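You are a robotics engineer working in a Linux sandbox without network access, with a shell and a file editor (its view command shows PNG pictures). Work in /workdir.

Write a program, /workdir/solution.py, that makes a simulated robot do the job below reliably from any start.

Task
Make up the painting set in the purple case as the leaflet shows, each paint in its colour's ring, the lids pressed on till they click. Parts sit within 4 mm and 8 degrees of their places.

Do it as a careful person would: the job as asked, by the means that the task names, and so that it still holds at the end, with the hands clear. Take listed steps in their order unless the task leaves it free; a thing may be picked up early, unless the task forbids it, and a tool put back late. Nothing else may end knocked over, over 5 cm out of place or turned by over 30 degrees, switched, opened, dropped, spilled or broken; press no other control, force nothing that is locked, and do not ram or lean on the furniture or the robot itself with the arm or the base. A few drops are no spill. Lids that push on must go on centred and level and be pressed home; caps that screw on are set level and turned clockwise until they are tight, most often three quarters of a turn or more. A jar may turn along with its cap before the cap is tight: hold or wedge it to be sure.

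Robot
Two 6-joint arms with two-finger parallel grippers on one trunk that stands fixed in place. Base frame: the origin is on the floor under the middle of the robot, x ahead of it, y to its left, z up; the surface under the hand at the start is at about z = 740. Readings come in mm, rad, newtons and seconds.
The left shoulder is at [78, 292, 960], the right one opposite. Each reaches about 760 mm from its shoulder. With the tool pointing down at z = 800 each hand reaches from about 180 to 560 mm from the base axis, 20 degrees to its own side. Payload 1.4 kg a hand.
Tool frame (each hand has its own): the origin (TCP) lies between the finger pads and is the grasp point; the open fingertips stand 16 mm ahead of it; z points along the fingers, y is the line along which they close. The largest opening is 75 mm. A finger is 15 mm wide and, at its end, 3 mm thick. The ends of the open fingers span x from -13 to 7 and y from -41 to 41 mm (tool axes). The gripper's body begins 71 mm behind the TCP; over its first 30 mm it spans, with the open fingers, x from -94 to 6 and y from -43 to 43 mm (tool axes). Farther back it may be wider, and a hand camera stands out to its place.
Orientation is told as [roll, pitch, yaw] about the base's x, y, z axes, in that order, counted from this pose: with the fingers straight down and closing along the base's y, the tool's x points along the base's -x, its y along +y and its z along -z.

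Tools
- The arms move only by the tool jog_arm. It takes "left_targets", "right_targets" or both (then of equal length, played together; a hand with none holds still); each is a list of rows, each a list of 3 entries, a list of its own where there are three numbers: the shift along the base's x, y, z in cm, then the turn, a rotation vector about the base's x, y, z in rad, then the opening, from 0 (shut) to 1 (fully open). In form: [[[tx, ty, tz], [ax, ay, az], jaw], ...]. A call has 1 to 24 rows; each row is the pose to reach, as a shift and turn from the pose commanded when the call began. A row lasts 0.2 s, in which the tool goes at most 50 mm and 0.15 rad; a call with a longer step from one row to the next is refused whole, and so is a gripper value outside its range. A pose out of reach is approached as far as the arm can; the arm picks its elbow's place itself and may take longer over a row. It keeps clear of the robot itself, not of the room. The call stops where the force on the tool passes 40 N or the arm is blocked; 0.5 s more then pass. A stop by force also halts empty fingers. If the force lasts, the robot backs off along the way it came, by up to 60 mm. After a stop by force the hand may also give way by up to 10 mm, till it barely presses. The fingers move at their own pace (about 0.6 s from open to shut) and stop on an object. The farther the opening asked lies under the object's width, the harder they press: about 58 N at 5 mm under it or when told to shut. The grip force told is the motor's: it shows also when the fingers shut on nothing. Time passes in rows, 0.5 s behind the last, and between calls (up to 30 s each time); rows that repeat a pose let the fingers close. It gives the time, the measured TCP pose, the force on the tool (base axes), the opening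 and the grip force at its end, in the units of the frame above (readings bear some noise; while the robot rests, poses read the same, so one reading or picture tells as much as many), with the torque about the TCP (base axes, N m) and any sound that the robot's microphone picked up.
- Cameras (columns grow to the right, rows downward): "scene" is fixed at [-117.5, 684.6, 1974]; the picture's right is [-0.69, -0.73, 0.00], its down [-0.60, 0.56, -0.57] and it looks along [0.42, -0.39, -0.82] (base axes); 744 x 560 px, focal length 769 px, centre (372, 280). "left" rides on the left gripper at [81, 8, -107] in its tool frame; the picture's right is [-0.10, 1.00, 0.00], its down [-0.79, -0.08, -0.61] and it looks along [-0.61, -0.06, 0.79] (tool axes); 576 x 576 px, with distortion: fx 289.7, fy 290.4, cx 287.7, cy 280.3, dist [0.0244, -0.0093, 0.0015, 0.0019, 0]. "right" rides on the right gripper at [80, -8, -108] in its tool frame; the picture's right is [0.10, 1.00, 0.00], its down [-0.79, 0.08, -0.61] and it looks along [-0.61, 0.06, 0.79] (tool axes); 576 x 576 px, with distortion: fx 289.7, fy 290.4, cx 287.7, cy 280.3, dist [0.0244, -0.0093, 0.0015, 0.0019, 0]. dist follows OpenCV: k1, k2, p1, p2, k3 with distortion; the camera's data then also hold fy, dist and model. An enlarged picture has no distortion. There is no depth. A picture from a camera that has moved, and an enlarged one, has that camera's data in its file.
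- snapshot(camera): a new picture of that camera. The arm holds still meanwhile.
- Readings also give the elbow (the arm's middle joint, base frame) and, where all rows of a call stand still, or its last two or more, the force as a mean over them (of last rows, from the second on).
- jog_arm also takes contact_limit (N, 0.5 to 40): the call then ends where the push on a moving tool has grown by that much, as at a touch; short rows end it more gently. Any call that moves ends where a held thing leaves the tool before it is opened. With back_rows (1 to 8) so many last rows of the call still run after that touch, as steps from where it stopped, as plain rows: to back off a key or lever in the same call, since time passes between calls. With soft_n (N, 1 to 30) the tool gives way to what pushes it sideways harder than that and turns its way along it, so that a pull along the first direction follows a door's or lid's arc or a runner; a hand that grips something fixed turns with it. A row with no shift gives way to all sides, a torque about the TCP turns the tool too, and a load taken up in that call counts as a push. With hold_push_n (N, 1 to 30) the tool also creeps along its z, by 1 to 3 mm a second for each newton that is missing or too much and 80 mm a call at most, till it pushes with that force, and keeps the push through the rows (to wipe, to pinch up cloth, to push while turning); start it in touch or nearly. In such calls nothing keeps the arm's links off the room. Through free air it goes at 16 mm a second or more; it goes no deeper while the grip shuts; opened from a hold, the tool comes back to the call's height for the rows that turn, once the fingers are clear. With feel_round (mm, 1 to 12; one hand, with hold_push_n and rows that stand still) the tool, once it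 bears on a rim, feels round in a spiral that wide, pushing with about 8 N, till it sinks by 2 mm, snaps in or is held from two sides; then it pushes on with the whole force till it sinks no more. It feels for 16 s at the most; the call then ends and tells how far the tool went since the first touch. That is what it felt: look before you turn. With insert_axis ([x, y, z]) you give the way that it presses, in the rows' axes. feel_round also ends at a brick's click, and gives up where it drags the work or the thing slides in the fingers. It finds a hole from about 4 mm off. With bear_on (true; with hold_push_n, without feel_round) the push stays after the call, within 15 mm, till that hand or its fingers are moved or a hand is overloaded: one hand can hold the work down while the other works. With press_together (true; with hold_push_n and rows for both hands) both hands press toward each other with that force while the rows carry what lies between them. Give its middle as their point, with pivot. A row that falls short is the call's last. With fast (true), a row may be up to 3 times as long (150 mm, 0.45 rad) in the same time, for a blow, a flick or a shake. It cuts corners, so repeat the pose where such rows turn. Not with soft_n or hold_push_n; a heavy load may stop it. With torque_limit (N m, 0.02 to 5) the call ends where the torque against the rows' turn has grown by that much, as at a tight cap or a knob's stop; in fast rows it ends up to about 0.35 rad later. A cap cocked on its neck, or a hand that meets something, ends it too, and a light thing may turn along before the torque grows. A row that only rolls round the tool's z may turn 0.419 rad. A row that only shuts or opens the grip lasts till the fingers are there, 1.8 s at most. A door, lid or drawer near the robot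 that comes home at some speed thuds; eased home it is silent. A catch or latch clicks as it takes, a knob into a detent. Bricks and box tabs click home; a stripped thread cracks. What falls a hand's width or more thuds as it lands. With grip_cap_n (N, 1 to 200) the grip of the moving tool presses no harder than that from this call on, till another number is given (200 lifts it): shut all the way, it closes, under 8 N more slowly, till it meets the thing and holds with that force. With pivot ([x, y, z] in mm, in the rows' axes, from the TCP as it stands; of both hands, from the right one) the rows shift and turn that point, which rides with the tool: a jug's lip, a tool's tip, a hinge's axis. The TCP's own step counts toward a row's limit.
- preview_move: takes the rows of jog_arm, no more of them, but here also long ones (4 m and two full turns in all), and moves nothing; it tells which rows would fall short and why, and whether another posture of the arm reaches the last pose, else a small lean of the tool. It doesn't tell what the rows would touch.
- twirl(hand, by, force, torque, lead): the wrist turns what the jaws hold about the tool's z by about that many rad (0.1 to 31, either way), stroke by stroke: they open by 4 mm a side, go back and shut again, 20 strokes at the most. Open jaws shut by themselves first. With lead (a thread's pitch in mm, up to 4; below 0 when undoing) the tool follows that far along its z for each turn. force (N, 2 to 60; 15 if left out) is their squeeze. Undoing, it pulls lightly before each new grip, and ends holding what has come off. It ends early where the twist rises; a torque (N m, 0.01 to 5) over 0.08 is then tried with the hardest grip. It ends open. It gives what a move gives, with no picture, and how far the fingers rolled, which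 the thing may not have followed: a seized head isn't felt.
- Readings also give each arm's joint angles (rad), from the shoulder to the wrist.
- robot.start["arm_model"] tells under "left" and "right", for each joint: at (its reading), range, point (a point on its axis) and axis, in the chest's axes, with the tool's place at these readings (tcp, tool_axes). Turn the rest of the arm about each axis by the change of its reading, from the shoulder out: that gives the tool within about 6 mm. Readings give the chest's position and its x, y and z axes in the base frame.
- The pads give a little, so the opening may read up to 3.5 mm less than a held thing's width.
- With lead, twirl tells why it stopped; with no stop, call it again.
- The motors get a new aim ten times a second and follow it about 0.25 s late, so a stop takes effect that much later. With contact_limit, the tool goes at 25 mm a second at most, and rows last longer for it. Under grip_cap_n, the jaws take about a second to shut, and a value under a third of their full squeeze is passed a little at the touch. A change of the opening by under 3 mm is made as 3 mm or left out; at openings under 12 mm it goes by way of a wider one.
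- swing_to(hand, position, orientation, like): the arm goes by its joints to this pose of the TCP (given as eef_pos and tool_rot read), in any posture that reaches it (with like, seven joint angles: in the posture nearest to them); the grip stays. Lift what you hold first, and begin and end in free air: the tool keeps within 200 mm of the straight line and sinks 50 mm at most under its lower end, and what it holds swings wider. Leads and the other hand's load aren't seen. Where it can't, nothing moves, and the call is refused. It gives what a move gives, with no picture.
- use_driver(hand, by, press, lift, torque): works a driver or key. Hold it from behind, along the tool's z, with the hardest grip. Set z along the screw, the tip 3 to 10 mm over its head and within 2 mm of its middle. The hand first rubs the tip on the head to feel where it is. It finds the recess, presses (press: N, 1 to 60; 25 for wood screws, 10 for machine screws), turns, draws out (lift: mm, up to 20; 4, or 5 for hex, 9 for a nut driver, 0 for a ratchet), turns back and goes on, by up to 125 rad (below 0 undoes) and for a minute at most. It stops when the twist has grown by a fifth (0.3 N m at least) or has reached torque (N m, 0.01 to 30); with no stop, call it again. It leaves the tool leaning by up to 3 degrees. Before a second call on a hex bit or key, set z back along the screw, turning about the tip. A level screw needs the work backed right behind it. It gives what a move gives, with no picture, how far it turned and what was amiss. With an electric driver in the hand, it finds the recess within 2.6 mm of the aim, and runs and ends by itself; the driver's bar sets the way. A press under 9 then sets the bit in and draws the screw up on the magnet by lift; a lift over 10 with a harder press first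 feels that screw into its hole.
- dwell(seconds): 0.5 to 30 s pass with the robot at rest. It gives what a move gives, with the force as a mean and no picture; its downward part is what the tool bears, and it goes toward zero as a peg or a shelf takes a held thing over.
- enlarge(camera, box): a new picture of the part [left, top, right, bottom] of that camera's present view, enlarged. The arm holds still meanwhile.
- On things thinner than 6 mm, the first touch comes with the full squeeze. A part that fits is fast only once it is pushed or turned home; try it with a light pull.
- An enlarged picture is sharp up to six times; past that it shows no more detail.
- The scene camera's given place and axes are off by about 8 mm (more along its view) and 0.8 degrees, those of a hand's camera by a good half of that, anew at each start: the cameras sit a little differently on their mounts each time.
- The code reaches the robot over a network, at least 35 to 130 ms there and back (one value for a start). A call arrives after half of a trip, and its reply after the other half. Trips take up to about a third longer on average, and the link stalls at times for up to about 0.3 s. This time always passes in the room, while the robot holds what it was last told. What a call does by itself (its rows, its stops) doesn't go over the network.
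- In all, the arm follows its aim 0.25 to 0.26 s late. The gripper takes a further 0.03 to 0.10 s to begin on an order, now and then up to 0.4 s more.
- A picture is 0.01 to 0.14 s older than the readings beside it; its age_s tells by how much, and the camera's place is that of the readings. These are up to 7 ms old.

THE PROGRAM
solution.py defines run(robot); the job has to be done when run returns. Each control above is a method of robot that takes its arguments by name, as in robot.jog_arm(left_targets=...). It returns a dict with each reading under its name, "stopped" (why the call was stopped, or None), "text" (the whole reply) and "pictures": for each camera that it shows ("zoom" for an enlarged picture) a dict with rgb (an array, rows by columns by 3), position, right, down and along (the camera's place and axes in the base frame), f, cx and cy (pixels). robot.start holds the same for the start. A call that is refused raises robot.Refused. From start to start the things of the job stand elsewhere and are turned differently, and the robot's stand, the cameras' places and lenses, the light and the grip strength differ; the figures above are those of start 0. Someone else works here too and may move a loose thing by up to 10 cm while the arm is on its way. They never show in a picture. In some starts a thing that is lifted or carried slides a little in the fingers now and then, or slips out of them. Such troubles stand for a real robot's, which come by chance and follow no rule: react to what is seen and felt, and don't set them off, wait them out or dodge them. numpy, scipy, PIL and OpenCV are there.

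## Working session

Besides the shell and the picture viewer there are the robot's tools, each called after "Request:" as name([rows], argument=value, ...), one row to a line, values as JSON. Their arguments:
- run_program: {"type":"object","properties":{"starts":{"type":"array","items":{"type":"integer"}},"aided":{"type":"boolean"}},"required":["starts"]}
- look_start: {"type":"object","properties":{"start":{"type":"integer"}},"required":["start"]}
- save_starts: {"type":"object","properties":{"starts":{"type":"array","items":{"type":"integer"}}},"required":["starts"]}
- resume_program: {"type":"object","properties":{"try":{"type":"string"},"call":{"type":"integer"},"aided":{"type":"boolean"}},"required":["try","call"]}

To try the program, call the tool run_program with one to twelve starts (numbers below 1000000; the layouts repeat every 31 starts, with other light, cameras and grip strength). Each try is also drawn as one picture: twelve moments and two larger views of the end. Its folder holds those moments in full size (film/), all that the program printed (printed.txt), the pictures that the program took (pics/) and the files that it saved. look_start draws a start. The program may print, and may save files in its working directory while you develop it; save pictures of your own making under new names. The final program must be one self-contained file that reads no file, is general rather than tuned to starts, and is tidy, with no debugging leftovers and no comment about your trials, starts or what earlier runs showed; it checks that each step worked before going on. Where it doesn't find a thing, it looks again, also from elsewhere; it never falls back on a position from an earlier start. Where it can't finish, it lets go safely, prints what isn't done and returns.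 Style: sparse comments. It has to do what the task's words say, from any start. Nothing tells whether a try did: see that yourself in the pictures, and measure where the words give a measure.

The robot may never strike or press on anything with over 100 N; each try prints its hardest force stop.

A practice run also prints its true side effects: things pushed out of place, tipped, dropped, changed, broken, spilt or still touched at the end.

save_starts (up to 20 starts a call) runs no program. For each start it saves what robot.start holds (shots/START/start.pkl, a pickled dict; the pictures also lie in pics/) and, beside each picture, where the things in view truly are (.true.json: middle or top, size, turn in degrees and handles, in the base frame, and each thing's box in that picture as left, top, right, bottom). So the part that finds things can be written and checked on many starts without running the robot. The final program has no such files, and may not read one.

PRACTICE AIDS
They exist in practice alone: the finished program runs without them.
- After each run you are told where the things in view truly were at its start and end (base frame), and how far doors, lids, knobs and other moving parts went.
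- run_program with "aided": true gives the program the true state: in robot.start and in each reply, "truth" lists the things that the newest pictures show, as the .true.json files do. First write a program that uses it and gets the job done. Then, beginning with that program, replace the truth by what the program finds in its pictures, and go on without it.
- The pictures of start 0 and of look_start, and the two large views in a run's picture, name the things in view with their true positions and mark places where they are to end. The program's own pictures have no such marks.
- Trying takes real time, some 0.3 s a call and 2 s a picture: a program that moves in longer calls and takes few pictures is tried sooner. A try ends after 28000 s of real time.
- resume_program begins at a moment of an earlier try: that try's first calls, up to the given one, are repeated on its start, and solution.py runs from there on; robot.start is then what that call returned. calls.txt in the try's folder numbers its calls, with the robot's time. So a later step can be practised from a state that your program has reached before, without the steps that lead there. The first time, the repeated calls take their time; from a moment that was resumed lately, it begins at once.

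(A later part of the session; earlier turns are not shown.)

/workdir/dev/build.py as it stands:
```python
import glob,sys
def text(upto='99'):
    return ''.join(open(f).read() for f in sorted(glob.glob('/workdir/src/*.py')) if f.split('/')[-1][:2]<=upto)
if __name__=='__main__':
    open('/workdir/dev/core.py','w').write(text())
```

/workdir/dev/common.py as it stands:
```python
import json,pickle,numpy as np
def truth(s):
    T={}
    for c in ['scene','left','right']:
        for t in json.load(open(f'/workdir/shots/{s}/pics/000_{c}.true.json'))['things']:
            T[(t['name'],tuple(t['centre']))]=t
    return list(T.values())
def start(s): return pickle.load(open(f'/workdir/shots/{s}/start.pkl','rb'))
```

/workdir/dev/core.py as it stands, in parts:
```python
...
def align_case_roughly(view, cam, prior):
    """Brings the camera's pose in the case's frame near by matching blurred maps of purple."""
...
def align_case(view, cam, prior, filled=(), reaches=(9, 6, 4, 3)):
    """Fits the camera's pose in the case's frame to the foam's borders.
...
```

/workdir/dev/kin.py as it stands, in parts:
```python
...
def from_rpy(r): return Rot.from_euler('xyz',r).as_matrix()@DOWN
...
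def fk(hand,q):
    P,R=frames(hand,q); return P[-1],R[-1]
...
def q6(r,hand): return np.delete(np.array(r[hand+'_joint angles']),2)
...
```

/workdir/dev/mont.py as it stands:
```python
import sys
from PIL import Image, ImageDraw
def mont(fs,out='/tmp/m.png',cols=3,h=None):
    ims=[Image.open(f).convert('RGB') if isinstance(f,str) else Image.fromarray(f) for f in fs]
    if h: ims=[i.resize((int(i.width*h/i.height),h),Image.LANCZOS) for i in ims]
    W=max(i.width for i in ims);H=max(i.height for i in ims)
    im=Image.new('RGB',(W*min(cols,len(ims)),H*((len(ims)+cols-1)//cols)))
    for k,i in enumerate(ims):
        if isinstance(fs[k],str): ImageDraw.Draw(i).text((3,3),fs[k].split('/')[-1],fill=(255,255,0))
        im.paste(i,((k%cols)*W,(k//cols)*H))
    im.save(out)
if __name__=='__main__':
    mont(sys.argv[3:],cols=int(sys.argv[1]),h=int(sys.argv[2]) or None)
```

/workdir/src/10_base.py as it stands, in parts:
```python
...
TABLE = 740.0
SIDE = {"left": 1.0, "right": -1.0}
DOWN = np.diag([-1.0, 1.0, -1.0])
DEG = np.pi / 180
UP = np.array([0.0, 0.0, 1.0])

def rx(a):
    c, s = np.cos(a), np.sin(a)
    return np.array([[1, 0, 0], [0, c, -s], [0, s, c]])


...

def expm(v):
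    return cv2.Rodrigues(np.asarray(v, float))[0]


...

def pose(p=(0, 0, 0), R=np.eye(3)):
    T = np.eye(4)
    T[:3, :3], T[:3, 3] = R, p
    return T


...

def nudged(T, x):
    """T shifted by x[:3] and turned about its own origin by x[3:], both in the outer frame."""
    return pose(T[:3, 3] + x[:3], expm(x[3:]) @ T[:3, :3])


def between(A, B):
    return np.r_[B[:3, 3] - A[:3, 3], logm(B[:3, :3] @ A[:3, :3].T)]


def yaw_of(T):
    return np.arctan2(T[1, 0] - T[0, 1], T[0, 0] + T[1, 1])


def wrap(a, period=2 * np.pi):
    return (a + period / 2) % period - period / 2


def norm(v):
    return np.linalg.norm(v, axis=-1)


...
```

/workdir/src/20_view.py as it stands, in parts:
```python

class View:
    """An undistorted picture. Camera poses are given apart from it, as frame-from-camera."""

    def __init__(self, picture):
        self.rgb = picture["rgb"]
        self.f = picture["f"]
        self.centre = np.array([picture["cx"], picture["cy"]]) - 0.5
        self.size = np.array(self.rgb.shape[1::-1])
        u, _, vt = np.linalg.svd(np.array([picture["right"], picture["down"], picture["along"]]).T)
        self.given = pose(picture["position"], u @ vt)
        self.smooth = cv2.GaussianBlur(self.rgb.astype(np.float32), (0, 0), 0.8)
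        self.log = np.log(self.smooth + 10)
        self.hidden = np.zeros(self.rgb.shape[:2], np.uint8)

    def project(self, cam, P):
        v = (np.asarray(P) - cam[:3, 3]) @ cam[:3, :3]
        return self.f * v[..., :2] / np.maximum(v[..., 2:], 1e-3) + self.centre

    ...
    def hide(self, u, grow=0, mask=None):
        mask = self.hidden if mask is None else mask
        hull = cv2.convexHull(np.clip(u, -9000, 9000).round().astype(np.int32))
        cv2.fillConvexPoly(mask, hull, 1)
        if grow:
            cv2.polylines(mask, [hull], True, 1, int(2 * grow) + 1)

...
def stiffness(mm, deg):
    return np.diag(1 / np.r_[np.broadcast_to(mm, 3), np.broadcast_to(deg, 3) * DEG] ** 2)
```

View /tmp/m.png

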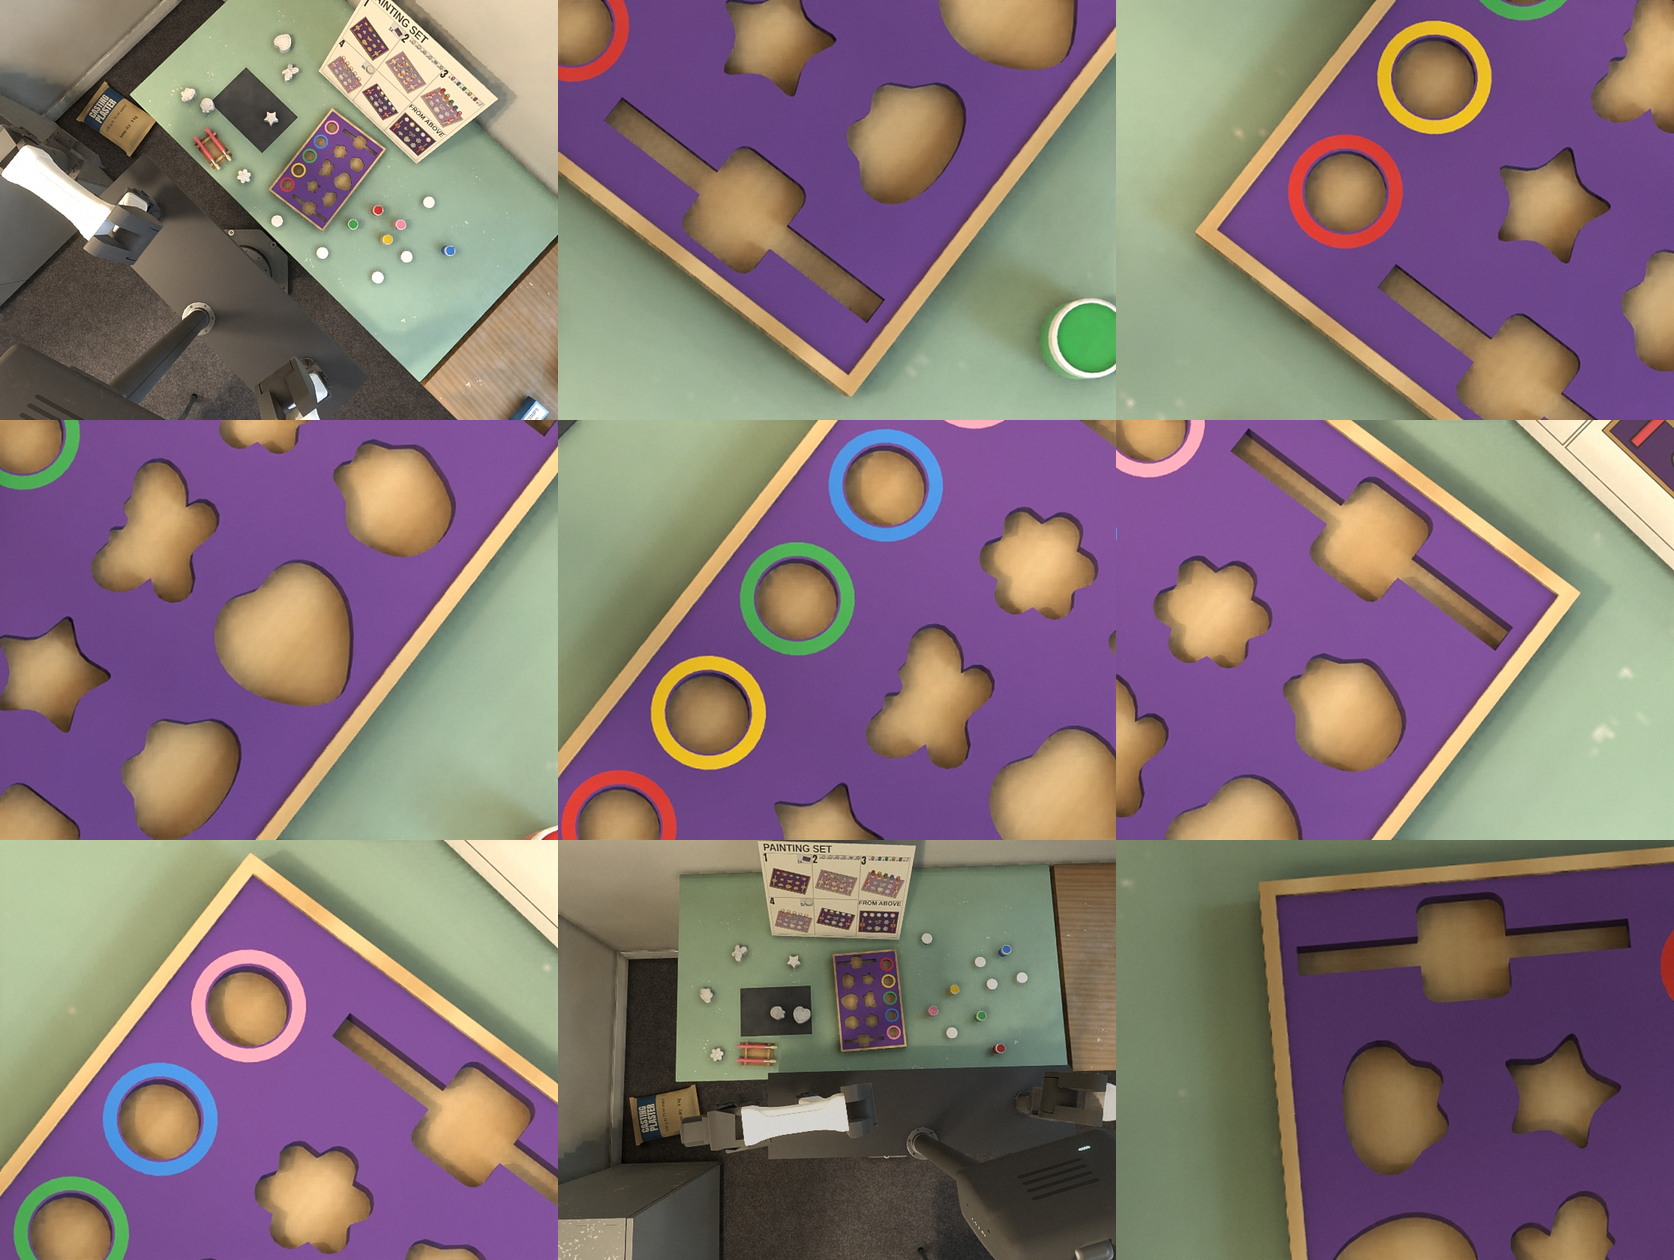

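```bash
cd /workdir && python3 -c "
import sys,pickle; sys.path.insert(0,'dev')
from mont import mont
import numpy as np
ims=[]
for s in (1,29,11,22):
    L=pickle.load(open(f'runs/007_start{s}/log.pkl','rb'))
    for l in L[8:-1]:
        if 'plaster' in l['tag'] or l['tag'][:3] in('red','gre','pin') or l is L[-2]:
            ims.append(np.ascontiguousarray(l['pic']['rgb'][280-140:280+140,372-140:372+140]))
    print(len(ims))
mont(ims,cols=10,h=190)
from common import *
for s in range(31):
    p=start(s)['pictures']['scene']; print(s,np.round(p['position']),round(p['f']),p['rgb'].shape[:2],np.round(p['along'],2),end=' | ' if s%2==0 else '\n')
"
```

```text
10
20
30
39
0 [-118.  685. 1974.] 769 (560, 744) [ 0.42 -0.39 -0.82] | 1 [ 263.    3. 1886.] 502 (560, 744) [ 0.05  0.05 -1.  ]
2 [  60.  757. 1553.] 610 (560, 744) [ 0.39 -0.59 -0.71] | 3 [-398.  952. 2198.] 769 (560, 744) [ 0.43 -0.48 -0.77]
4 [  71. 1001. 1833.] 769 (560, 744) [ 0.26 -0.61 -0.75] | 5 [ 114.  863. 1969.] 759 (560, 744) [ 0.21 -0.54 -0.82]
6 [ 156.  930. 1434.] 627 (560, 744) [ 0.2  -0.73 -0.65] | 7 [  43.  721. 1608.] 639 (560, 744) [ 0.32 -0.58 -0.75]
8 [  98. 1055. 1633.] 769 (560, 744) [ 0.25 -0.73 -0.63] | 9 [  68.  432. 2137.] 624 (560, 744) [ 0.21 -0.25 -0.94]
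10 [ -50.  809. 1484.] 659 (560, 744) [ 0.49 -0.57 -0.66] | 11 [ 143.  902. 1387.] 621 (560, 744) [ 0.25 -0.74 -0.62]
12 [ -212. -1404.  1815.] 769 (560, 744) [ 0.31  0.79 -0.53] | 13 [  62. 1089. 1707.] 739 (560, 744) [ 0.24 -0.7  -0.67]
14 [ 118.  860. 1438.] 638 (560, 744) [ 0.26 -0.68 -0.68] | 15 [  98. 1106. 1585.] 769 (560, 744) [ 0.24 -0.75 -0.61]
16 [  64.  943. 1678.] 769 (560, 744) [ 0.31 -0.7  -0.64] | 17 [ 361.  912. 1487.] 583 (560, 744) [ 0.06 -0.68 -0.73]
18 [-188.  625. 1971.] 769 (560, 744) [ 0.42 -0.4  -0.82] | 19 [-501.  942. 2113.] 769 (560, 744) [ 0.5  -0.52 -0.69]
20 [ -68. -527. 1979.] 769 (560, 744) [ 0.35  0.41 -0.84] | 21 [ 157. -801. 1468.] 706 (560, 744) [ 0.18  0.73 -0.66]
22 [ 240. -911. 1420.] 624 (560, 744) [ 0.21  0.75 -0.63] | 23 [ 291. -921. 1439.] 682 (560, 744) [ 0.11  0.73 -0.67]
24 [  18.  904. 1390.] 609 (560, 744) [ 0.29 -0.73 -0.62] | 25 [ 158.  733. 1646.] 575 (560, 744) [ 0.15 -0.66 -0.73]
26 [ -424. -1225.  2026.] 769 (560, 744) [ 0.39  0.64 -0.66] | 27 [-155.  713. 1899.] 769 (560, 744) [ 0.43 -0.44 -0.79]
28 [-165. -454. 1987.] 769 (560, 744) [ 0.33  0.41 -0.85] | 29 [ 108.  230. 1933.] 501 (560, 744) [ 0.12 -0.   -0.99]
30 [ 193.  234. 1874.] 469 (560, 744) [ 0.19 -0.07 -0.98] | 
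```

View /tmp/m.png

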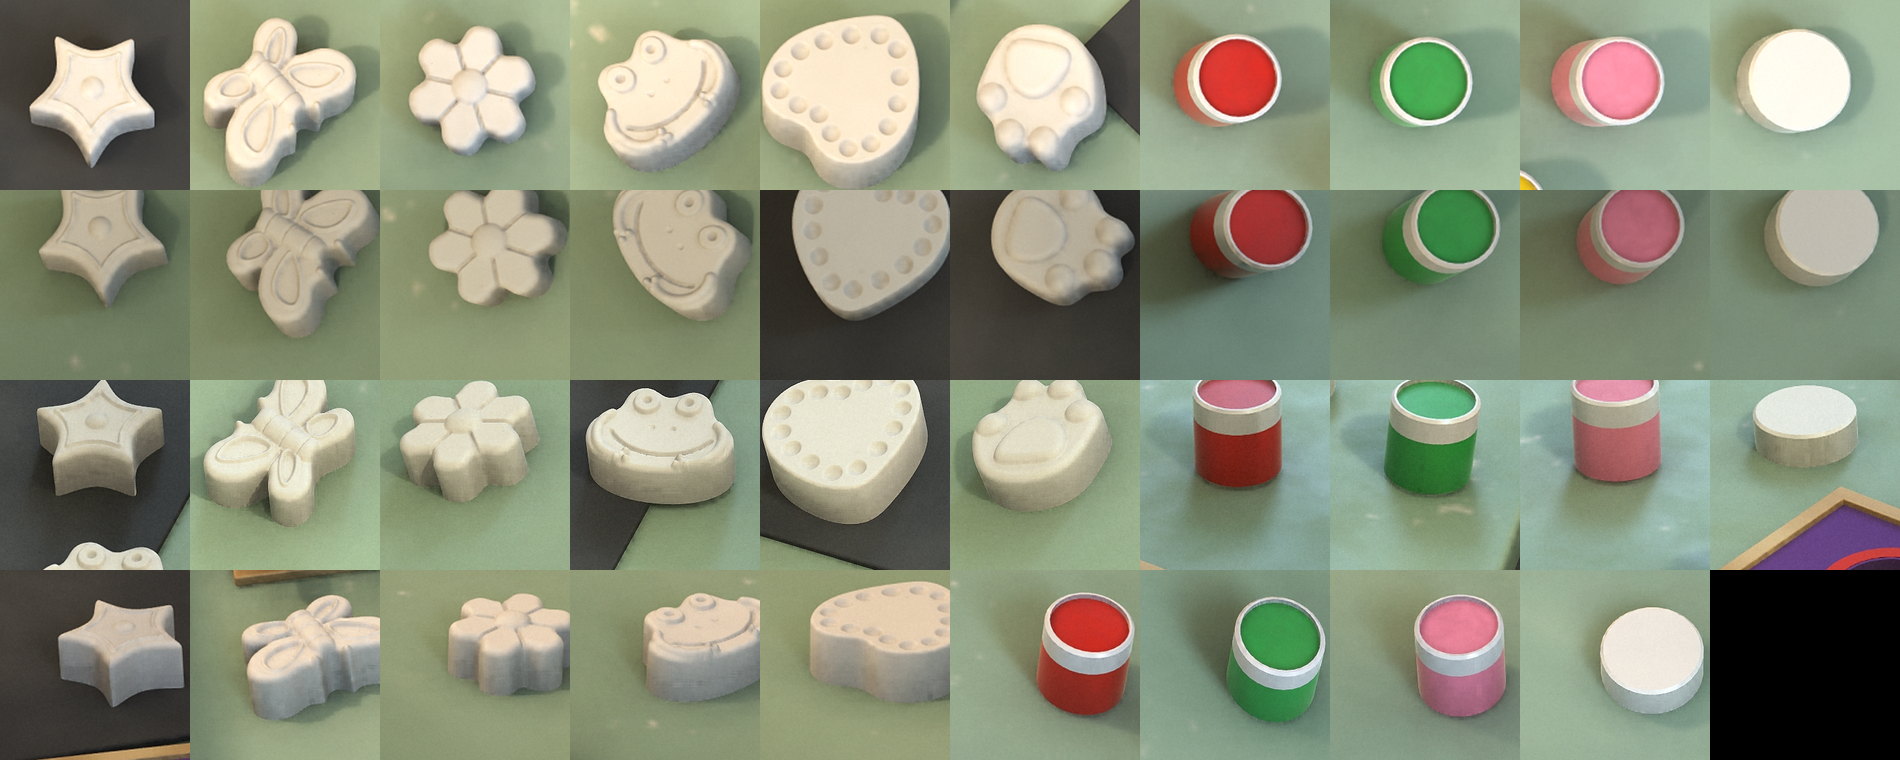

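```bash
cd /workdir && python3 - <<'EOF'
import pickle,json
s=pickle.load(open('shots/0/start.pkl','rb'))
print(s.keys())
print({k:(v if k!='rgb' else v.shape) for k,v in s['pictures']['left'].items()})
for j in s['arm_model']['left']['joints'] if 'joints' in s['arm_model']['left'] else s['arm_model']['left']: print(j)
EOF
grep -h -i "short\|reach" runs/00[3-6]*/printed.txt | head -5 | cut -c1-600; python3 -c "import torch" ; python3 -c "import sklearn"; python3 -c "import numba"; which gcc g++ cc
```

```text
dict_keys(['stopped', 'text', 'clock', 'left_eef_pos', 'left_tool_rot', 'left_force', 'left_ft_torque', 'left_opening', 'left_gripper_force', 'left_joint angles', 'left_elbow', 'right_eef_pos', 'right_tool_rot', 'right_force', 'right_ft_torque', 'right_opening', 'right_gripper_force', 'right_joint angles', 'right_elbow', 'chest position', 'chest axes', 'pictures', 'arm_model'])
{'position': array([ 201.5,  185. , 1111.4]), 'right': array([0.1017, 0.9948, 0.0066]), 'down': array([ 0.7885, -0.0847,  0.6092]), 'along': array([ 0.6066, -0.0567, -0.793 ]), 'f': 289.7, 'cx': 287.7, 'cy': 280.3, 'fy': 290.4, 'dist': array([ 0.0244, -0.0093,  0.0015,  0.0019,  0.    ]), 'model': 'radial', 'age_s': 0.021, 'rgb': (576, 576, 3)}
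at
range
point
axis
slides
tcp
tool_axes
{'stopped': None, 'text': 'left hand would fall short: row 1 (row 1: joint 4 at its end (1 is at the shoulder); short by 81.0 mm and 0.0 rad; no clear posture reaches the last pose from here; it does with the tool turned by [0.367, -0.367, 0.0] rad about the base axes)', 'left hand would fall short': 'row 1 (row 1: joint 4 at its end (1 is at the shoulder); short by 81.0 mm and 0.0 rad; no clear posture reaches the last pose from here; it does with the tool turned by [0.367, -0.367, 0.0] rad about the base axes)', 'pictures': {}}Traceback (most recent call last):
  File "<string>", line 1, in <module>
    import torch
ModuleNotFoundError: No module named 'torch'
Traceback (most recent call last):
  File "<string>", line 1, in <module>
    import sklearn
ModuleNotFoundError: No module named 'sklearn'
Traceback (most recent call last):
  File "<string>", line 1, in <module>
    import numba
ModuleNotFoundError: No module named 'numba'
which: no gcc in (/usr/local/sbin:/usr/local/bin:/usr/sbin:/usr/bin:/sbin:/bin)
which: no g++ in (/usr/local/sbin:/usr/local/bin:/usr/sbin:/usr/bin:/sbin:/bin)
which: no cc in (/usr/local/sbin:/usr/local/bin:/usr/sbin:/usr/bin:/sbin:/bin)
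```

```bash
cd /workdir && python3 - <<'EOF'
s=open('src/10_base.py').read()
a=s.index('def rx(a):'); b=s.index('def expm(v):')
s=s[:a]+'''def turn(axis, a):
    R = np.zeros(np.shape(a) + (3, 3))
    i, j = (axis + 1) % 3, (axis + 2) % 3
    R[..., axis, axis] = 1
    R[..., i, i] = R[..., j, j] = np.cos(a)
    R[..., j, i], R[..., i, j] = np.sin(a), -np.sin(a)
    return R


def rx(a):
    return turn(0, a)


def ry(a):
    return turn(1, a)


def rz(a):
    return turn(2, a)


'''+s[b:]
a=s.index('def pose('); b=s.index('def nudged(')
s=s[:a]+'''def vec(*parts):
    return np.stack(np.broadcast_arrays(*parts), -1).astype(float)


def pose(p=(0, 0, 0), R=np.eye(3)):
    T = np.zeros(np.broadcast_shapes(np.shape(p)[:-1], R.shape[:-2]) + (4, 4))
    T[..., :3, :3], T[..., :3, 3], T[..., 3, 3] = R, p, 1
    return T


def flat(x, y, yaw=0.0, z=TABLE):
    return pose(vec(x, y, z), rz(yaw))


def raised(T, dz):
    return pose(vec(0, 0, dz)) @ T


def inv(T):
    R = T[..., :3, :3].swapaxes(-1, -2)
    return pose(-(R @ T[..., :3, 3:])[..., 0], R)


def apply(T, P):
    if T.ndim == 2:
        return np.asarray(P) @ T[:3, :3].T + T[:3, 3]
    return np.asarray(P) @ T[..., :3, :3].swapaxes(-1, -2) + T[..., None, :3, 3]


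'''+s[b:]
s=s.replace("return np.arctan2(T[1, 0] - T[0, 1], T[0, 0] + T[1, 1])","return np.arctan2(T[..., 1, 0] - T[..., 0, 1], T[..., 0, 0] + T[..., 1, 1])")
open('src/10_base.py','w').write(s)
EOF
cat > src/40_arm.py <<'EOF'


LOW = np.array([-2.58, -1.53, 0.27, -1.53, 0.06, -2.05])
HIGH = np.array([3.0, 2.05, 3.05, 1.53, 3.08, 2.05])
TOOL = np.array([44.0, 0.0, 166.3])
PARKED = np.array([-1.75, -0.5, 2.0, 1.5, np.pi / 2, 0.0])


def root(hand):
    return np.array([60.0, 300.0 * SIDE[hand], 960.0])


def links(hand, q):
    s = SIDE[hand]
    steps = [pose(root(hand), rz(-s * q[..., 0])), pose((20, 0, 0), ry(q[..., 1])), pose((0, 0, 264), ry(q[..., 2])),
             pose((-60, 0, 245), ry(q[..., 3])), pose((0, 0, 74), rx(-s * (q[..., 4] - np.pi / 2))),
             pose(R=rz(-s * q[..., 5])) @ pose(TOOL)]
    for i in range(1, 6):
        steps[i] = steps[i - 1] @ steps[i]
    return steps


def forward(hand, q):
    return links(hand, q)[-1]


def inverse(hand, T):
    """Joint angles for tool poses, and by how many mm the stretched arm would overreach them."""
    s, R = SIDE[hand], T[..., :3, :3]
    w = T[..., :3, 3] - R @ TOOL - root(hand)
    azimuth = np.arctan2(w[..., 1], w[..., 0])
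    M = rz(-azimuth) @ R
    pitch, side = np.arctan2(M[..., 0, 2], M[..., 2, 2]) % (2 * np.pi), -np.arcsin(M[..., 1, 2].clip(-1, 1))
    N = rx(-side) @ ry(-pitch) @ M
    u, v = norm(w[..., :2]) - 20 - 74 * np.sin(pitch), w[..., 2] - 74 * np.cos(pitch)
    upper, fore = 264.0, np.hypot(60, 245)
    bend = np.arccos(((u * u + v * v - upper ** 2 - fore ** 2) / (2 * upper * fore)).clip(-1, 1))
    q2 = np.arctan2(u, v) - np.arctan2(fore * np.sin(bend), upper + fore * np.cos(bend))
    q3 = bend + np.arctan2(60, 245)
    q = vec(-s * azimuth, q2, q3, pitch - q2 - q3, np.pi / 2 - s * side, -s * np.arctan2(N[..., 1, 0], N[..., 0, 0]))
    return q, upper + fore - np.hypot(u, v)


def wrist_loads(hand, q):
    """Gravity's torque on the two wrist joints that flex under it, in N m."""
    L = links(hand, q)
    weights = [(L[3] @ [0, 0, 37, 1], 4.4), (L[4] @ [0, 0, 20, 1], 3.9), (L[5] @ [-39, 0, -96, 1], 5.9)]
    loads = []
    for joint, axis, first in ((3, L[3][..., :3, 1], 0), (4, -SIDE[hand] * L[4][..., :3, 0], 1)):
        lever = sum(w * (p[..., :3] - L[joint][..., :3, 3]) for p, w in weights[first:])
        loads.append((np.cross(lever, -UP) * axis).sum(-1) / 1000)
    return vec(*loads)


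def attitude(heading, tilt=0.0, bank=0.0):
    """The tool's axes: facing `heading`, the fingers tilted forward, then banked."""
    return rz(heading) @ ry(-tilt) @ rz(bank) @ DOWN


def polar(hand, T):
    """A tool pose as radius, azimuth, height, heading off the azimuth, tilt and lean of the closing line."""
    d, R = T[:3, 3] - root(hand), T[:3, :3] @ DOWN
    azimuth, heading = np.arctan2(d[1], d[0]), np.arctan2(-R[0, 1], R[1, 1])
    return np.array([norm(d[:2]), azimuth, T[2, 3], wrap(heading - azimuth), np.arctan2(R[2, 0], R[2, 2]),
                     np.arcsin(R[2, 1])])


def from_polar(hand, c):
    r, azimuth, z, heading, tilt, lean = np.moveaxis(c, -1, 0)
    p = vec(r * np.cos(azimuth) + root(hand)[0], r * np.sin(azimuth) + root(hand)[1], z)
    return pose(p, rz(azimuth + heading) @ rx(lean) @ ry(-tilt) @ DOWN)


def sweep(hand, A, B, n):
    """Poses from A to B round the arm's base; what is level in the hand at both ends stays level."""
    return from_polar(hand, np.linspace(polar(hand, A), polar(hand, B), n))


class Calibration:
    """A Kalman filter for the arms' true joint zeros, bases, camera mounts and flex, the scene camera and the case."""
    PART = {"left": slice(0, 19), "right": slice(19, 38), "scene": slice(38, 44), "case": slice(44, 47)}

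    def __init__(self, mounts):
        self.mounts = mounts
        arm = np.r_[np.array([1.2, 1.2, 1.2, 2.5, 2.5, 2.5]) * DEG, 1.5, 1.5, 1.5, 0.4 * DEG, 0.4 * DEG,
                    [4.5] * 3, [0.4 * DEG] * 3, 0.2 * DEG, 0.3 * DEG]
        self.cov = np.diag(np.r_[arm, arm, [10.0] * 3, [0.8 * DEG] * 3, 50, 50, 0.2] ** 2)
        self.x = np.zeros(47)
        self.x[[17, 36]], self.x[[18, 37]] = 0.45 * DEG, 0.95 * DEG

    def of(self, name, x):
        return (self.x if x is None else x)[self.PART[name]]

    def base(self, hand, x=None):
        return nudged(pose(root(hand)), np.r_[self.of(hand, x)[6:11], 0]) @ pose(-root(hand))

    def offsets(self, hand, q, x=None):
        a = self.of(hand, x)
        extra = np.zeros(q.shape)
        extra[..., 3:5] = wrist_loads(hand, q) * a[17:]
        return a[:6] + extra

    def tool(self, hand, q, x=None):
        return self.base(hand, x) @ forward(hand, q + self.offsets(hand, q, x))

    def joints(self, hand, T):
        q, spare = inverse(hand, inv(self.base(hand)) @ T)
        return q - self.offsets(hand, q), spare

    def mount(self, hand, x=None):
        return nudged(self.mounts[hand], self.of(hand, x)[11:17])

    def camera(self, view, x=None):
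        if view.name == "scene":
            return nudged(view.given, self.of("scene", x))
        read = view.given @ inv(self.mounts[view.name])
        return self.tool(view.name, view.q, x) @ inv(forward(view.name, view.q)) @ read @ self.mount(view.name, x)

    def case(self, x=None):
        return flat(*self.of("case", x))

    def loosen_case(self, mm):
        self.cov[44:, 44:] += np.diag([mm, mm, mm / 120]) ** 2

    def learn(self, predict, seen, information, noise):
        """Takes in a seen pose; gives how many spreads it lay off the prediction."""
        cov = np.linalg.inv(information + stiffness(100, 30)) + np.linalg.inv(noise)
        x = self.x
        for _ in range(3):
            T = predict(x)
            J = np.array([between(T, predict(x + 1e-5 * e)) for e in np.eye(len(x))]).T / 1e-5
            off = between(T, seen) + J @ (x - self.x)
            S = J @ self.cov @ J.T + cov
            surprise = np.sqrt(off @ np.linalg.solve(S, off) / 6)
            gain = self.cov @ J.T @ np.linalg.inv(S + cov * max(surprise ** 2 / 4 - 1, 0))
            x = self.x + gain @ off
        self.x, self.cov = x, self.cov - gain @ J @ self.cov
        self.cov = (self.cov + self.cov.T) / 2
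        return surprise
EOF
cat > src/50_rig.py <<'EOF'


class Rig:
    """Moves the arms and takes pictures in true, calibrated coordinates."""
    LAG = np.array([4.0, 6.0, 3.0, 3.0, 4.0, 3.5]) / 1000

    def __init__(self, robot):
        self.robot, self.state = robot, robot.start
        self.pictures = robot.start["pictures"]
        self.aim = {hand: self.reading(hand) for hand in SIDE}
        self.jaw = {hand: 75.0 for hand in SIDE}
        self.parked = {hand: False for hand in SIDE}
        self.cal = Calibration({hand: inv(self.reading(hand)) @ given_pose(self.pictures[hand]) for hand in SIDE})

    def reading(self, hand):
        R = Rotation.from_euler("xyz", self.state[hand + "_tool_rot"]).as_matrix()
        return pose(self.state[hand + "_eef_pos"], R @ DOWN)

    def q(self, hand):
        return np.delete(self.state[hand + "_joint angles"], 2)

    def opening(self, hand):
        return self.state[hand + "_opening"]

    def tool(self, hand):
        q = self.q(hand)
        return self.cal.tool(hand, q) @ inv(forward(hand, q)) @ self.reading(hand)

    def command(self, hand, T):
        return forward(hand, self.cal.joints(hand, T)[0].clip(LOW, HIGH))

    def swing(self, hand, q):
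        T = forward(hand, q)
        self.state = self.robot.swing_to(hand=hand, position=T[:3, 3].tolist(), like=np.insert(q, 2, 0).tolist(),
                                         orientation=Rotation.from_matrix(T[:3, :3] @ DOWN).as_euler("xyz").tolist())
        self.aim[hand] = T

    def play(self, hand, aims, jaws=None, **options):
        """Sends commanded poses as rows, one each."""
        jaws = np.broadcast_to(self.jaw[hand] if jaws is None else jaws, len(aims)).clip(0, 75)
        for i in range(0, len(aims), 24):
            steps = [between(self.aim[hand], T) for T in aims[i:i + 24]]
            rows = [[(x[:3] / 10).tolist(), x[3:].tolist(), float(jaw / 75)] for x, jaw in zip(steps, jaws[i:])]
            self.state = self.robot.jog_arm(**{hand + "_targets": rows}, **options)
            self.aim[hand], self.jaw[hand] = aims[i:i + 24][-1], jaws[i:i + 24][-1]
            if self.state["stopped"]:
                self.aim[hand] = self.reading(hand)
                return False
        return True

    def route(self, hand, stations, step=45.0):
        """Commanded poses through true tool poses, spaced to fit rows, with the joints' lag allowed for at the end."""
        stations = [self.tool(hand)] + list(stations)
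        aims = []
        for A, B in zip(stations, stations[1:]):
            q = self.cal.joints(hand, sweep(hand, A, B, 41))[0]
            if B is stations[-1]:
                q += np.linspace(0, 1, 41)[:, None] ** 3 * self.LAG * np.tanh((q[-1] - q[0]) / 0.003)
            dense = forward(hand, q.clip(LOW, HIGH))
            moves = np.array([between(S, T) for S, T in zip(dense, dense[1:])])
            cost = np.cumsum(np.maximum(norm(moves[:, :3]) / step, norm(moves[:, 3:]) / (step * 0.003)))
            marks = np.linspace(0, cost[-1], int(cost[-1]) + 2)[1:]
            aims += list(dense[1 + np.searchsorted(cost, marks - 1e-9)])
        return self.spaced(hand, aims)

    def spaced(self, hand, aims):
        out = [self.aim[hand]]
        for T in aims:
            A, x = out[-1], between(out[-1], T)
            n = int(max(norm(x[:3]) / 49.5, norm(x[3:]) / 0.148)) + 1
            out += [nudged(A, x * k / n) for k in range(1, n + 1)]
        return out[1:]

    def move(self, hand, *stations, jaw=None, step=45.0, **options):
        return self.play(hand, self.route(hand, stations, step), jaw, **options)

    def grip(self, hand, jaw, **options):
        return self.play(hand, [self.aim[hand]], jaw, **options)

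    def park(self, hand):
        if not self.parked[hand]:
            self.swing(hand, PARKED)
            self.parked[hand] = True

    def ready(self, hand):
        """Brings this arm out over the table and the other one out of its way."""
        self.park("left" if hand == "right" else "right")
        if self.parked[hand]:
            self.swing(hand, inverse(hand, pose((320, 300 * SIDE[hand], 930), attitude(0, 10 * DEG)))[0])
            self.parked[hand] = False

    def look(self, name, box=None):
        height, width = self.pictures[name]["rgb"].shape[:2]
        reply = self.robot.enlarge(camera=name, box=[float(b) for b in (box or (0, 0, width, height))])
        view = View(reply["pictures"]["zoom"], name)
        if name != "scene":
            view.q, view.opening = self.q(name), self.opening(name)
            hide_gripper(view, self.cal.mount(name))
        return view

    def look_at(self, name, points):
        """An enlarged picture that takes in these points."""
        p = self.pictures[name]
        cam = nudged(given_pose(p), self.cal.of("scene", None)) if name == "scene" else \
            self.tool(name) @ self.cal.mount(name)
        v = apply(inv(cam), points)
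        size = np.array(p["rgb"].shape[1::-1])
        u = (p["f"] * v[:, :2] / np.maximum(v[:, 2:], 1) + [p["cx"], p["cy"]]).clip(0, size)
        half = size / 2 * max((np.ptp(u, axis=0) / size).max(), 1 / 6)
        middle = ((u.max(0) + u.min(0)) / 2).clip(half, size - half)
        return self.look(name, [*(middle - half), *(middle + half)])
EOF
python3 - <<'EOF'
s=open('/workdir/src/20_view.py').read()
s=s.replace('''class View:
    """An undistorted picture. Camera poses are given apart from it, as frame-from-camera."""

    def __init__(self, picture):
        self.rgb = picture["rgb"]
''','''def given_pose(picture):
    u, _, vt = np.linalg.svd(np.array([picture["right"], picture["down"], picture["along"]]).T)
    return pose(picture["position"], u @ vt)


class View:
    """An undistorted picture. Camera poses are given apart from it, as frame-from-camera."""

    def __init__(self, picture, name=None):
        self.name, self.rgb, self.given = name, picture["rgb"], given_pose(picture)
''').replace('''        u, _, vt = np.linalg.svd(np.array([picture["right"], picture["down"], picture["along"]]).T)
        self.given = pose(picture["position"], u @ vt)
''','')
open('/workdir/src/20_view.py','w').write(s)
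EOF
cat > src/35_gripper.py <<'EOF'


def hide_gripper(view, mount):
    y = view.opening / 2
    for s in (-1, 1):
        view.hide(view.project(mount, [[7, s * y, 16], [7, s * (y + 3), 16], [-10, s * y, 16], [7, s * (y + 28), -58],
                                       [-70, s * y, -58], [7, s * y, -58]]), 16 * view.f / 290)
    view.hide(view.project(mount, [[7, 70, -55], [7, -70, -55], [7, 70, -110], [7, -70, -110]]), 16 * view.f / 290)
EOF
python3 dev/build.py; python3 - <<'EOF'
import sys,pickle; sys.path.insert(0,'/workdir/dev')
from core import *
import kin
np.set_printoptions(suppress=True,precision=2,linewidth=190)
q=np.array([.3,.7,1.2,.9,1.3,.5])
for h in SIDE:
    T=forward(h,q); p,R=kin.fk(h,q); print(abs(T-pose(p,R)).max(),inverse(h,T), abs(from_polar(h,polar(h,T))-T).max())
D=pickle.load(open('/workdir/dev/cal.pkl','rb'))
import time
for s in D:
    O=D[s]; mounts={o['h']:inv(pose(o['r'][o['h']+'_eef_pos'],kin.from_rpy(o['r'][o['h']+'_tool_rot'])))@o['given'] for o in O[::-1] if o['h']!='scene'}
    c=Calibration(mounts); T=O[0]['case']; c.x[44:]=T[0,3],T[1,3],yaw_of(T); E=[];S=[]; t=time.time()
    for o in O:
        class V: pass
        v=V(); v.name=o['h']; v.given=o['given']
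        if v.name!='scene': v.q=kin.q6(o['r'],v.name)
        e=between(inv(c.case())@c.camera(v),o['cam']); E.append([norm(e[:3]),norm(e[3:])/DEG])
        S.append(c.learn(lambda x:inv(c.case(x))@c.camera(v,x),o['cam'],o['H'],stiffness(.5,.15))); c.loosen_case(.05)
    E=np.array(E); print(s,time.time()-t,E[:10,0],E[10:33].mean(0),E[43:].mean(0),np.mean(S),np.max(S),c.x[44:]-[T[0,3],T[1,3],yaw_of(T)],c.x[[17,18,36,37]]/DEG)
EOF
```

```text
0.0 (array([0.3, 0.7, 1.2, 0.9, 1.3, 0.5]), np.float64(58.285166729010086)) 2.842170943040401e-14
0.0 (array([0.3, 0.7, 1.2, 0.9, 1.3, 0.5]), np.float64(58.285166729010086)) 2.842170943040401e-14
6 3.7777929306030273 [8.02 6.73 3.31 3.81 1.26 0.79 0.77 1.27 1.08 1.96] [1.09 0.24] [1.17 0.2 ] 0.9099463394511634 1.903823607763175 [-2.3  15.52  0.04] [0.71 1.   0.44 1.15]
12 3.83532977104187 [ 8.57 17.69  5.69  5.28  0.59  1.47  0.88  0.73  0.93  0.65] [0.98 0.23] [0.91 0.24] 0.7834587415976889 1.6969187934897885 [-10.84  -9.74  -0.02] [0.44 1.2  0.71 1.24]
25 3.852407455444336 [ 9.24 18.38  0.97  0.86  5.23  2.09  3.3   0.66  1.25  1.39] [1.1  0.17] [1.42 0.31] 0.8682581355773359 1.6484377902095042 [  2.32 -12.82  -0.03] [0.41 1.18 0.84 1.42]
21 3.76116943359375 [11.15 27.44  5.14  1.66  1.48  2.3   1.04  0.96  0.88  2.14] [1.19 0.3 ] [1.29 0.21] 0.8480463986322009 2.6145014288296378 [ 3.58 -2.45 -0.  ] [0.62 1.27 0.44 1.  ]
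```

```bash
cd /workdir && python3 - <<'EOF'
s=open('src/40_arm.py').read()
s=s.replace("np.array([1.2, 1.2, 1.2, 2.5, 2.5, 2.5]) * DEG, 1.5, 1.5, 1.5,","np.array([1.8, 1.2, 1.2, 2.5, 2.5, 2.5]) * DEG, 15, 15, 1.5,")
s=s.replace("[10.0] * 3, [0.8 * DEG] * 3, 50, 50, 0.2]","[12.0] * 3, [1.0 * DEG] * 3, 0, 0, 0]").replace("0.45 * DEG, 0.95 * DEG","0.55 * DEG, 1.15 * DEG")
open('src/40_arm.py','w').write(s)
EOF
python3 dev/build.py; cat > dev/c5.py <<'EOF'
import sys,pickle; sys.path.insert(0,'/workdir/dev')
from core import *
import kin,time
np.set_printoptions(suppress=True,precision=2,linewidth=190)
D=pickle.load(open('/workdir/dev/cal.pkl','rb'))
for s in D:
    O=D[s]; mounts={o['h']:inv(pose(o['r'][o['h']+'_eef_pos'],kin.from_rpy(o['r'][o['h']+'_tool_rot'])))@o['given'] for o in O[::-1] if o['h']!='scene'}
    c=Calibration(mounts); T=O[0]['case']; c.x[44:]=T[0,3],T[1,3],yaw_of(T); E=[];S=[]; t=time.time()
    for o in O:
        class V: pass
        v=V(); v.name=o['h']; v.given=o['given']
        if v.name!='scene': v.q=kin.q6(o['r'],v.name)
        e=between(inv(c.case())@c.camera(v),o['cam']); E.append([norm(e[:3]),norm(e[3:])/DEG])
        S.append(c.learn(lambda x:inv(c.case(x))@c.camera(v,x),o['cam'],o['H'],stiffness(.5,.15))); c.loosen_case(.02)
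    E=np.array(E); print(s,E[:10,0],E[10:33].mean(0),E[43:].mean(0),np.mean(S),np.max(S))
    for h in SIDE: a=c.of(h,None); print('   ',a[:6]/DEG,a[6:9],a[9:11]/DEG,a[11:14],a[14:]/DEG)
EOF
python3 dev/c5.py
```

```text
6 [ 8.02 11.02  1.85  4.02  1.19  0.77  0.82  1.34  1.08  1.95] [1.08 0.24] [1.14 0.2 ] 0.8673535781508839 1.6276930520591024
    [-0.29  1.21  0.29  3.57 -0.16 -0.07] [15.34  1.01 -1.16] [-0.21 -1.19] [ 0.02 -0.35 -4.56] [-0.31  0.35  0.01  0.74  1.09]
    [-1.02  1.51 -0.39 -3.23 -2.93 -0.36] [-16.21  -3.38   2.98] [-0.17 -1.1 ] [-2.55  1.58  2.31] [-0.23  0.3  -0.03  0.49  1.26]
12 [8.57 5.69 5.3  4.89 0.68 1.6  0.88 0.74 0.95 0.64] [0.97 0.23] [0.95 0.24] 0.7525603850786134 1.560219569628155
    [-0.06  0.96  0.23 -0.08 -0.76  1.68] [2.18 3.52 1.01] [ 0.11 -0.84] [3.88 0.33 1.63] [-0.09 -0.23 -0.07  0.47  1.31]
    [ 0.33  0.7   0.95  3.62  1.09 -3.5 ] [19.45  4.77 -1.24] [ 0.02 -1.21] [ 4.22  1.44 -3.25] [ 0.01  0.25 -0.14  0.73  1.36]
25 [ 9.24 17.27  1.3   1.59  4.8   1.76  2.91  0.59  1.34  1.4 ] [1.09 0.17] [1.36 0.31] 0.8253155810532323 1.5365191133875185
    [ 0.28  0.87 -0.66 -3.74 -0.46  1.29] [-16.75   6.47   0.27] [-0.11 -0.61] [ 2.3  -1.88  5.32] [ 0.27 -0.19  0.01  0.46  1.28]
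    [-0.75  0.86 -0.14  1.74 -2.29 -0.82] [ 6.48 -1.4  -0.32] [-0.12 -0.88] [-1.37 -1.42  3.41] [ 0.02 -0.04  0.01  0.87  1.56]
21 [11.15  6.93  7.04  1.8   1.76  2.29  1.12  0.91  0.85  2.05] [1.19 0.29] [1.3  0.21] 0.846173221847164 2.6147716559751797
    [ 0.27  1.29  0.05 -1.29  0.84 -0.77] [-4.72 -0.63  0.52] [ 0.14 -1.23] [-3.99 -4.32  2.95] [-0.23  0.24  0.11  0.64  1.4 ]
    [ 0.61  0.97  0.03 -0.69  2.39 -1.93] [-3.71  4.06  1.16] [ 0.13 -0.85] [ 3.84 -4.41 -7.76] [ 0.07 -0.46  0.06  0.47  1.13]
```

```bash
cd /workdir && cat > dev/c6.py <<'EOF'
import sys,pickle; sys.path.insert(0,'/workdir/dev')
from core import *
import kin,time
np.set_printoptions(suppress=True,precision=2,linewidth=190)
D=pickle.load(open('/workdir/dev/cal.pkl','rb'))
for s in D:
  for h in SIDE:
    O=[o for o in D[s] if o['h']==h]; mounts={o['h']:inv(pose(o['r'][o['h']+'_eef_pos'],kin.from_rpy(o['r'][o['h']+'_tool_rot'])))@o['given'] for o in O[::-1]}
    c=Calibration(mounts); T=O[0]['case']; c.x[44:]=T[0,3],T[1,3],yaw_of(T)
    sl=c.PART[h]; sd=np.sqrt(np.diag(c.cov))[sl]; x0=c.x.copy()
    for o in O:
        class V: pass
        v=V(); v.name=o['h']; v.given=o['given']; v.q=kin.q6(o['r'],v.name); o['v']=v
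        o['L']=np.linalg.cholesky(np.linalg.inv(np.linalg.inv(o['H'])+np.linalg.inv(stiffness(.5,.15)))).T
    def res(a):
        x=x0.copy(); x[sl]+=a*sd
        return np.r_[np.concatenate([o['L']@between(inv(c.case(x))@c.camera(o['v'],x),o['cam']) for o in O]),a]
    r=least_squares(res,np.zeros(19)); a=x0[sl]+r.x*sd; e=np.sqrt(np.diag(np.linalg.inv(r.jac.T@r.jac)))*sd
    print(s,h,round(yaw_of(T)/DEG),round(r.cost),a[:6]/DEG,a[6:9],a[9:11]/DEG,a[11:14],a[14:]/DEG)
a=e; print('sd',a[:6]/DEG,a[6:9],a[9:11]/DEG,a[11:14],a[14:]/DEG)
from common import *
E=[]
for s in range(31):
    p=start(s)['pictures']['scene']; v=View(p); t=[t for t in truth(s) if 'case' in t['name']][0]; case=flat(*t['centre'][:2],t['yaw']*DEG)
    cam=align_case_roughly(v,inv(case)@v.given,stiffness(15,1.5)); cam,H,g,sh=align_case(v,cam,stiffness(10,1),reaches=(4,3,2))
    E.append(between(v.given,case@cam))
E=np.array(E); print(E.mean(0)/[1,1,1,DEG,DEG,DEG],E.std(0)/[1,1,1,DEG,DEG,DEG])
EOF
python3 dev/c6.py
```

```text
6 left -90 84 [-0.28  1.22  0.3   3.56 -0.17 -0.07] [15.37  1.08 -1.14] [-0.21 -1.2 ] [ 0.02 -0.36 -4.57] [-0.31  0.35  0.    0.74  1.1 ]
6 right -90 75 [-1.04  1.52 -0.4  -3.22 -2.94 -0.36] [-16.42  -3.18   2.97] [-0.17 -1.11] [-2.54  1.57  2.29] [-0.24  0.3  -0.04  0.48  1.27]
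12 left -90 57 [-0.05  0.96  0.23 -0.07 -0.76  1.7 ] [2.22 3.57 0.99] [ 0.11 -0.84] [3.88 0.37 1.62] [-0.09 -0.23 -0.05  0.47  1.31]
12 right -90 68 [ 0.29  0.7   0.95  3.62  1.09 -3.52] [19.23  4.94 -1.25] [ 0.02 -1.21] [ 4.22  1.49 -3.25] [ 0.01  0.25 -0.12  0.73  1.36]
25 left -90 68 [ 0.29  0.86 -0.66 -3.74 -0.45  1.28] [-16.66   6.51   0.23] [-0.11 -0.61] [ 2.3  -1.91  5.32] [ 0.27 -0.19  0.    0.47  1.28]
25 right -90 81 [-0.76  0.86 -0.14  1.74 -2.29 -0.82] [ 6.51 -1.34 -0.33] [-0.12 -0.88] [-1.37 -1.42  3.41] [ 0.02 -0.04  0.01  0.88  1.56]
21 left -177 90 [ 0.28  1.33  0.04 -1.29  0.85 -0.78] [-4.72 -0.56  0.5 ] [ 0.12 -1.27] [-4.03 -4.34  2.92] [-0.22  0.25  0.1   0.64  1.41]
21 right -177 75 [ 0.6   0.98  0.02 -0.69  2.39 -1.91] [-3.74  4.11  1.14] [ 0.13 -0.85] [ 3.85 -4.45 -7.77] [ 0.07 -0.46  0.04  0.47  1.14]
sd [0.06 0.18 0.13 0.13 0.06 0.39] [0.4  0.44 0.74] [0.11 0.12] [0.2  0.88 0.45] [0.04 0.04 0.39 0.1  0.22]
[ 0.76  5.45  4.36 -0.29  0.1  -0.14] [10.73 32.31 15.93  0.79  0.55  0.64]
```

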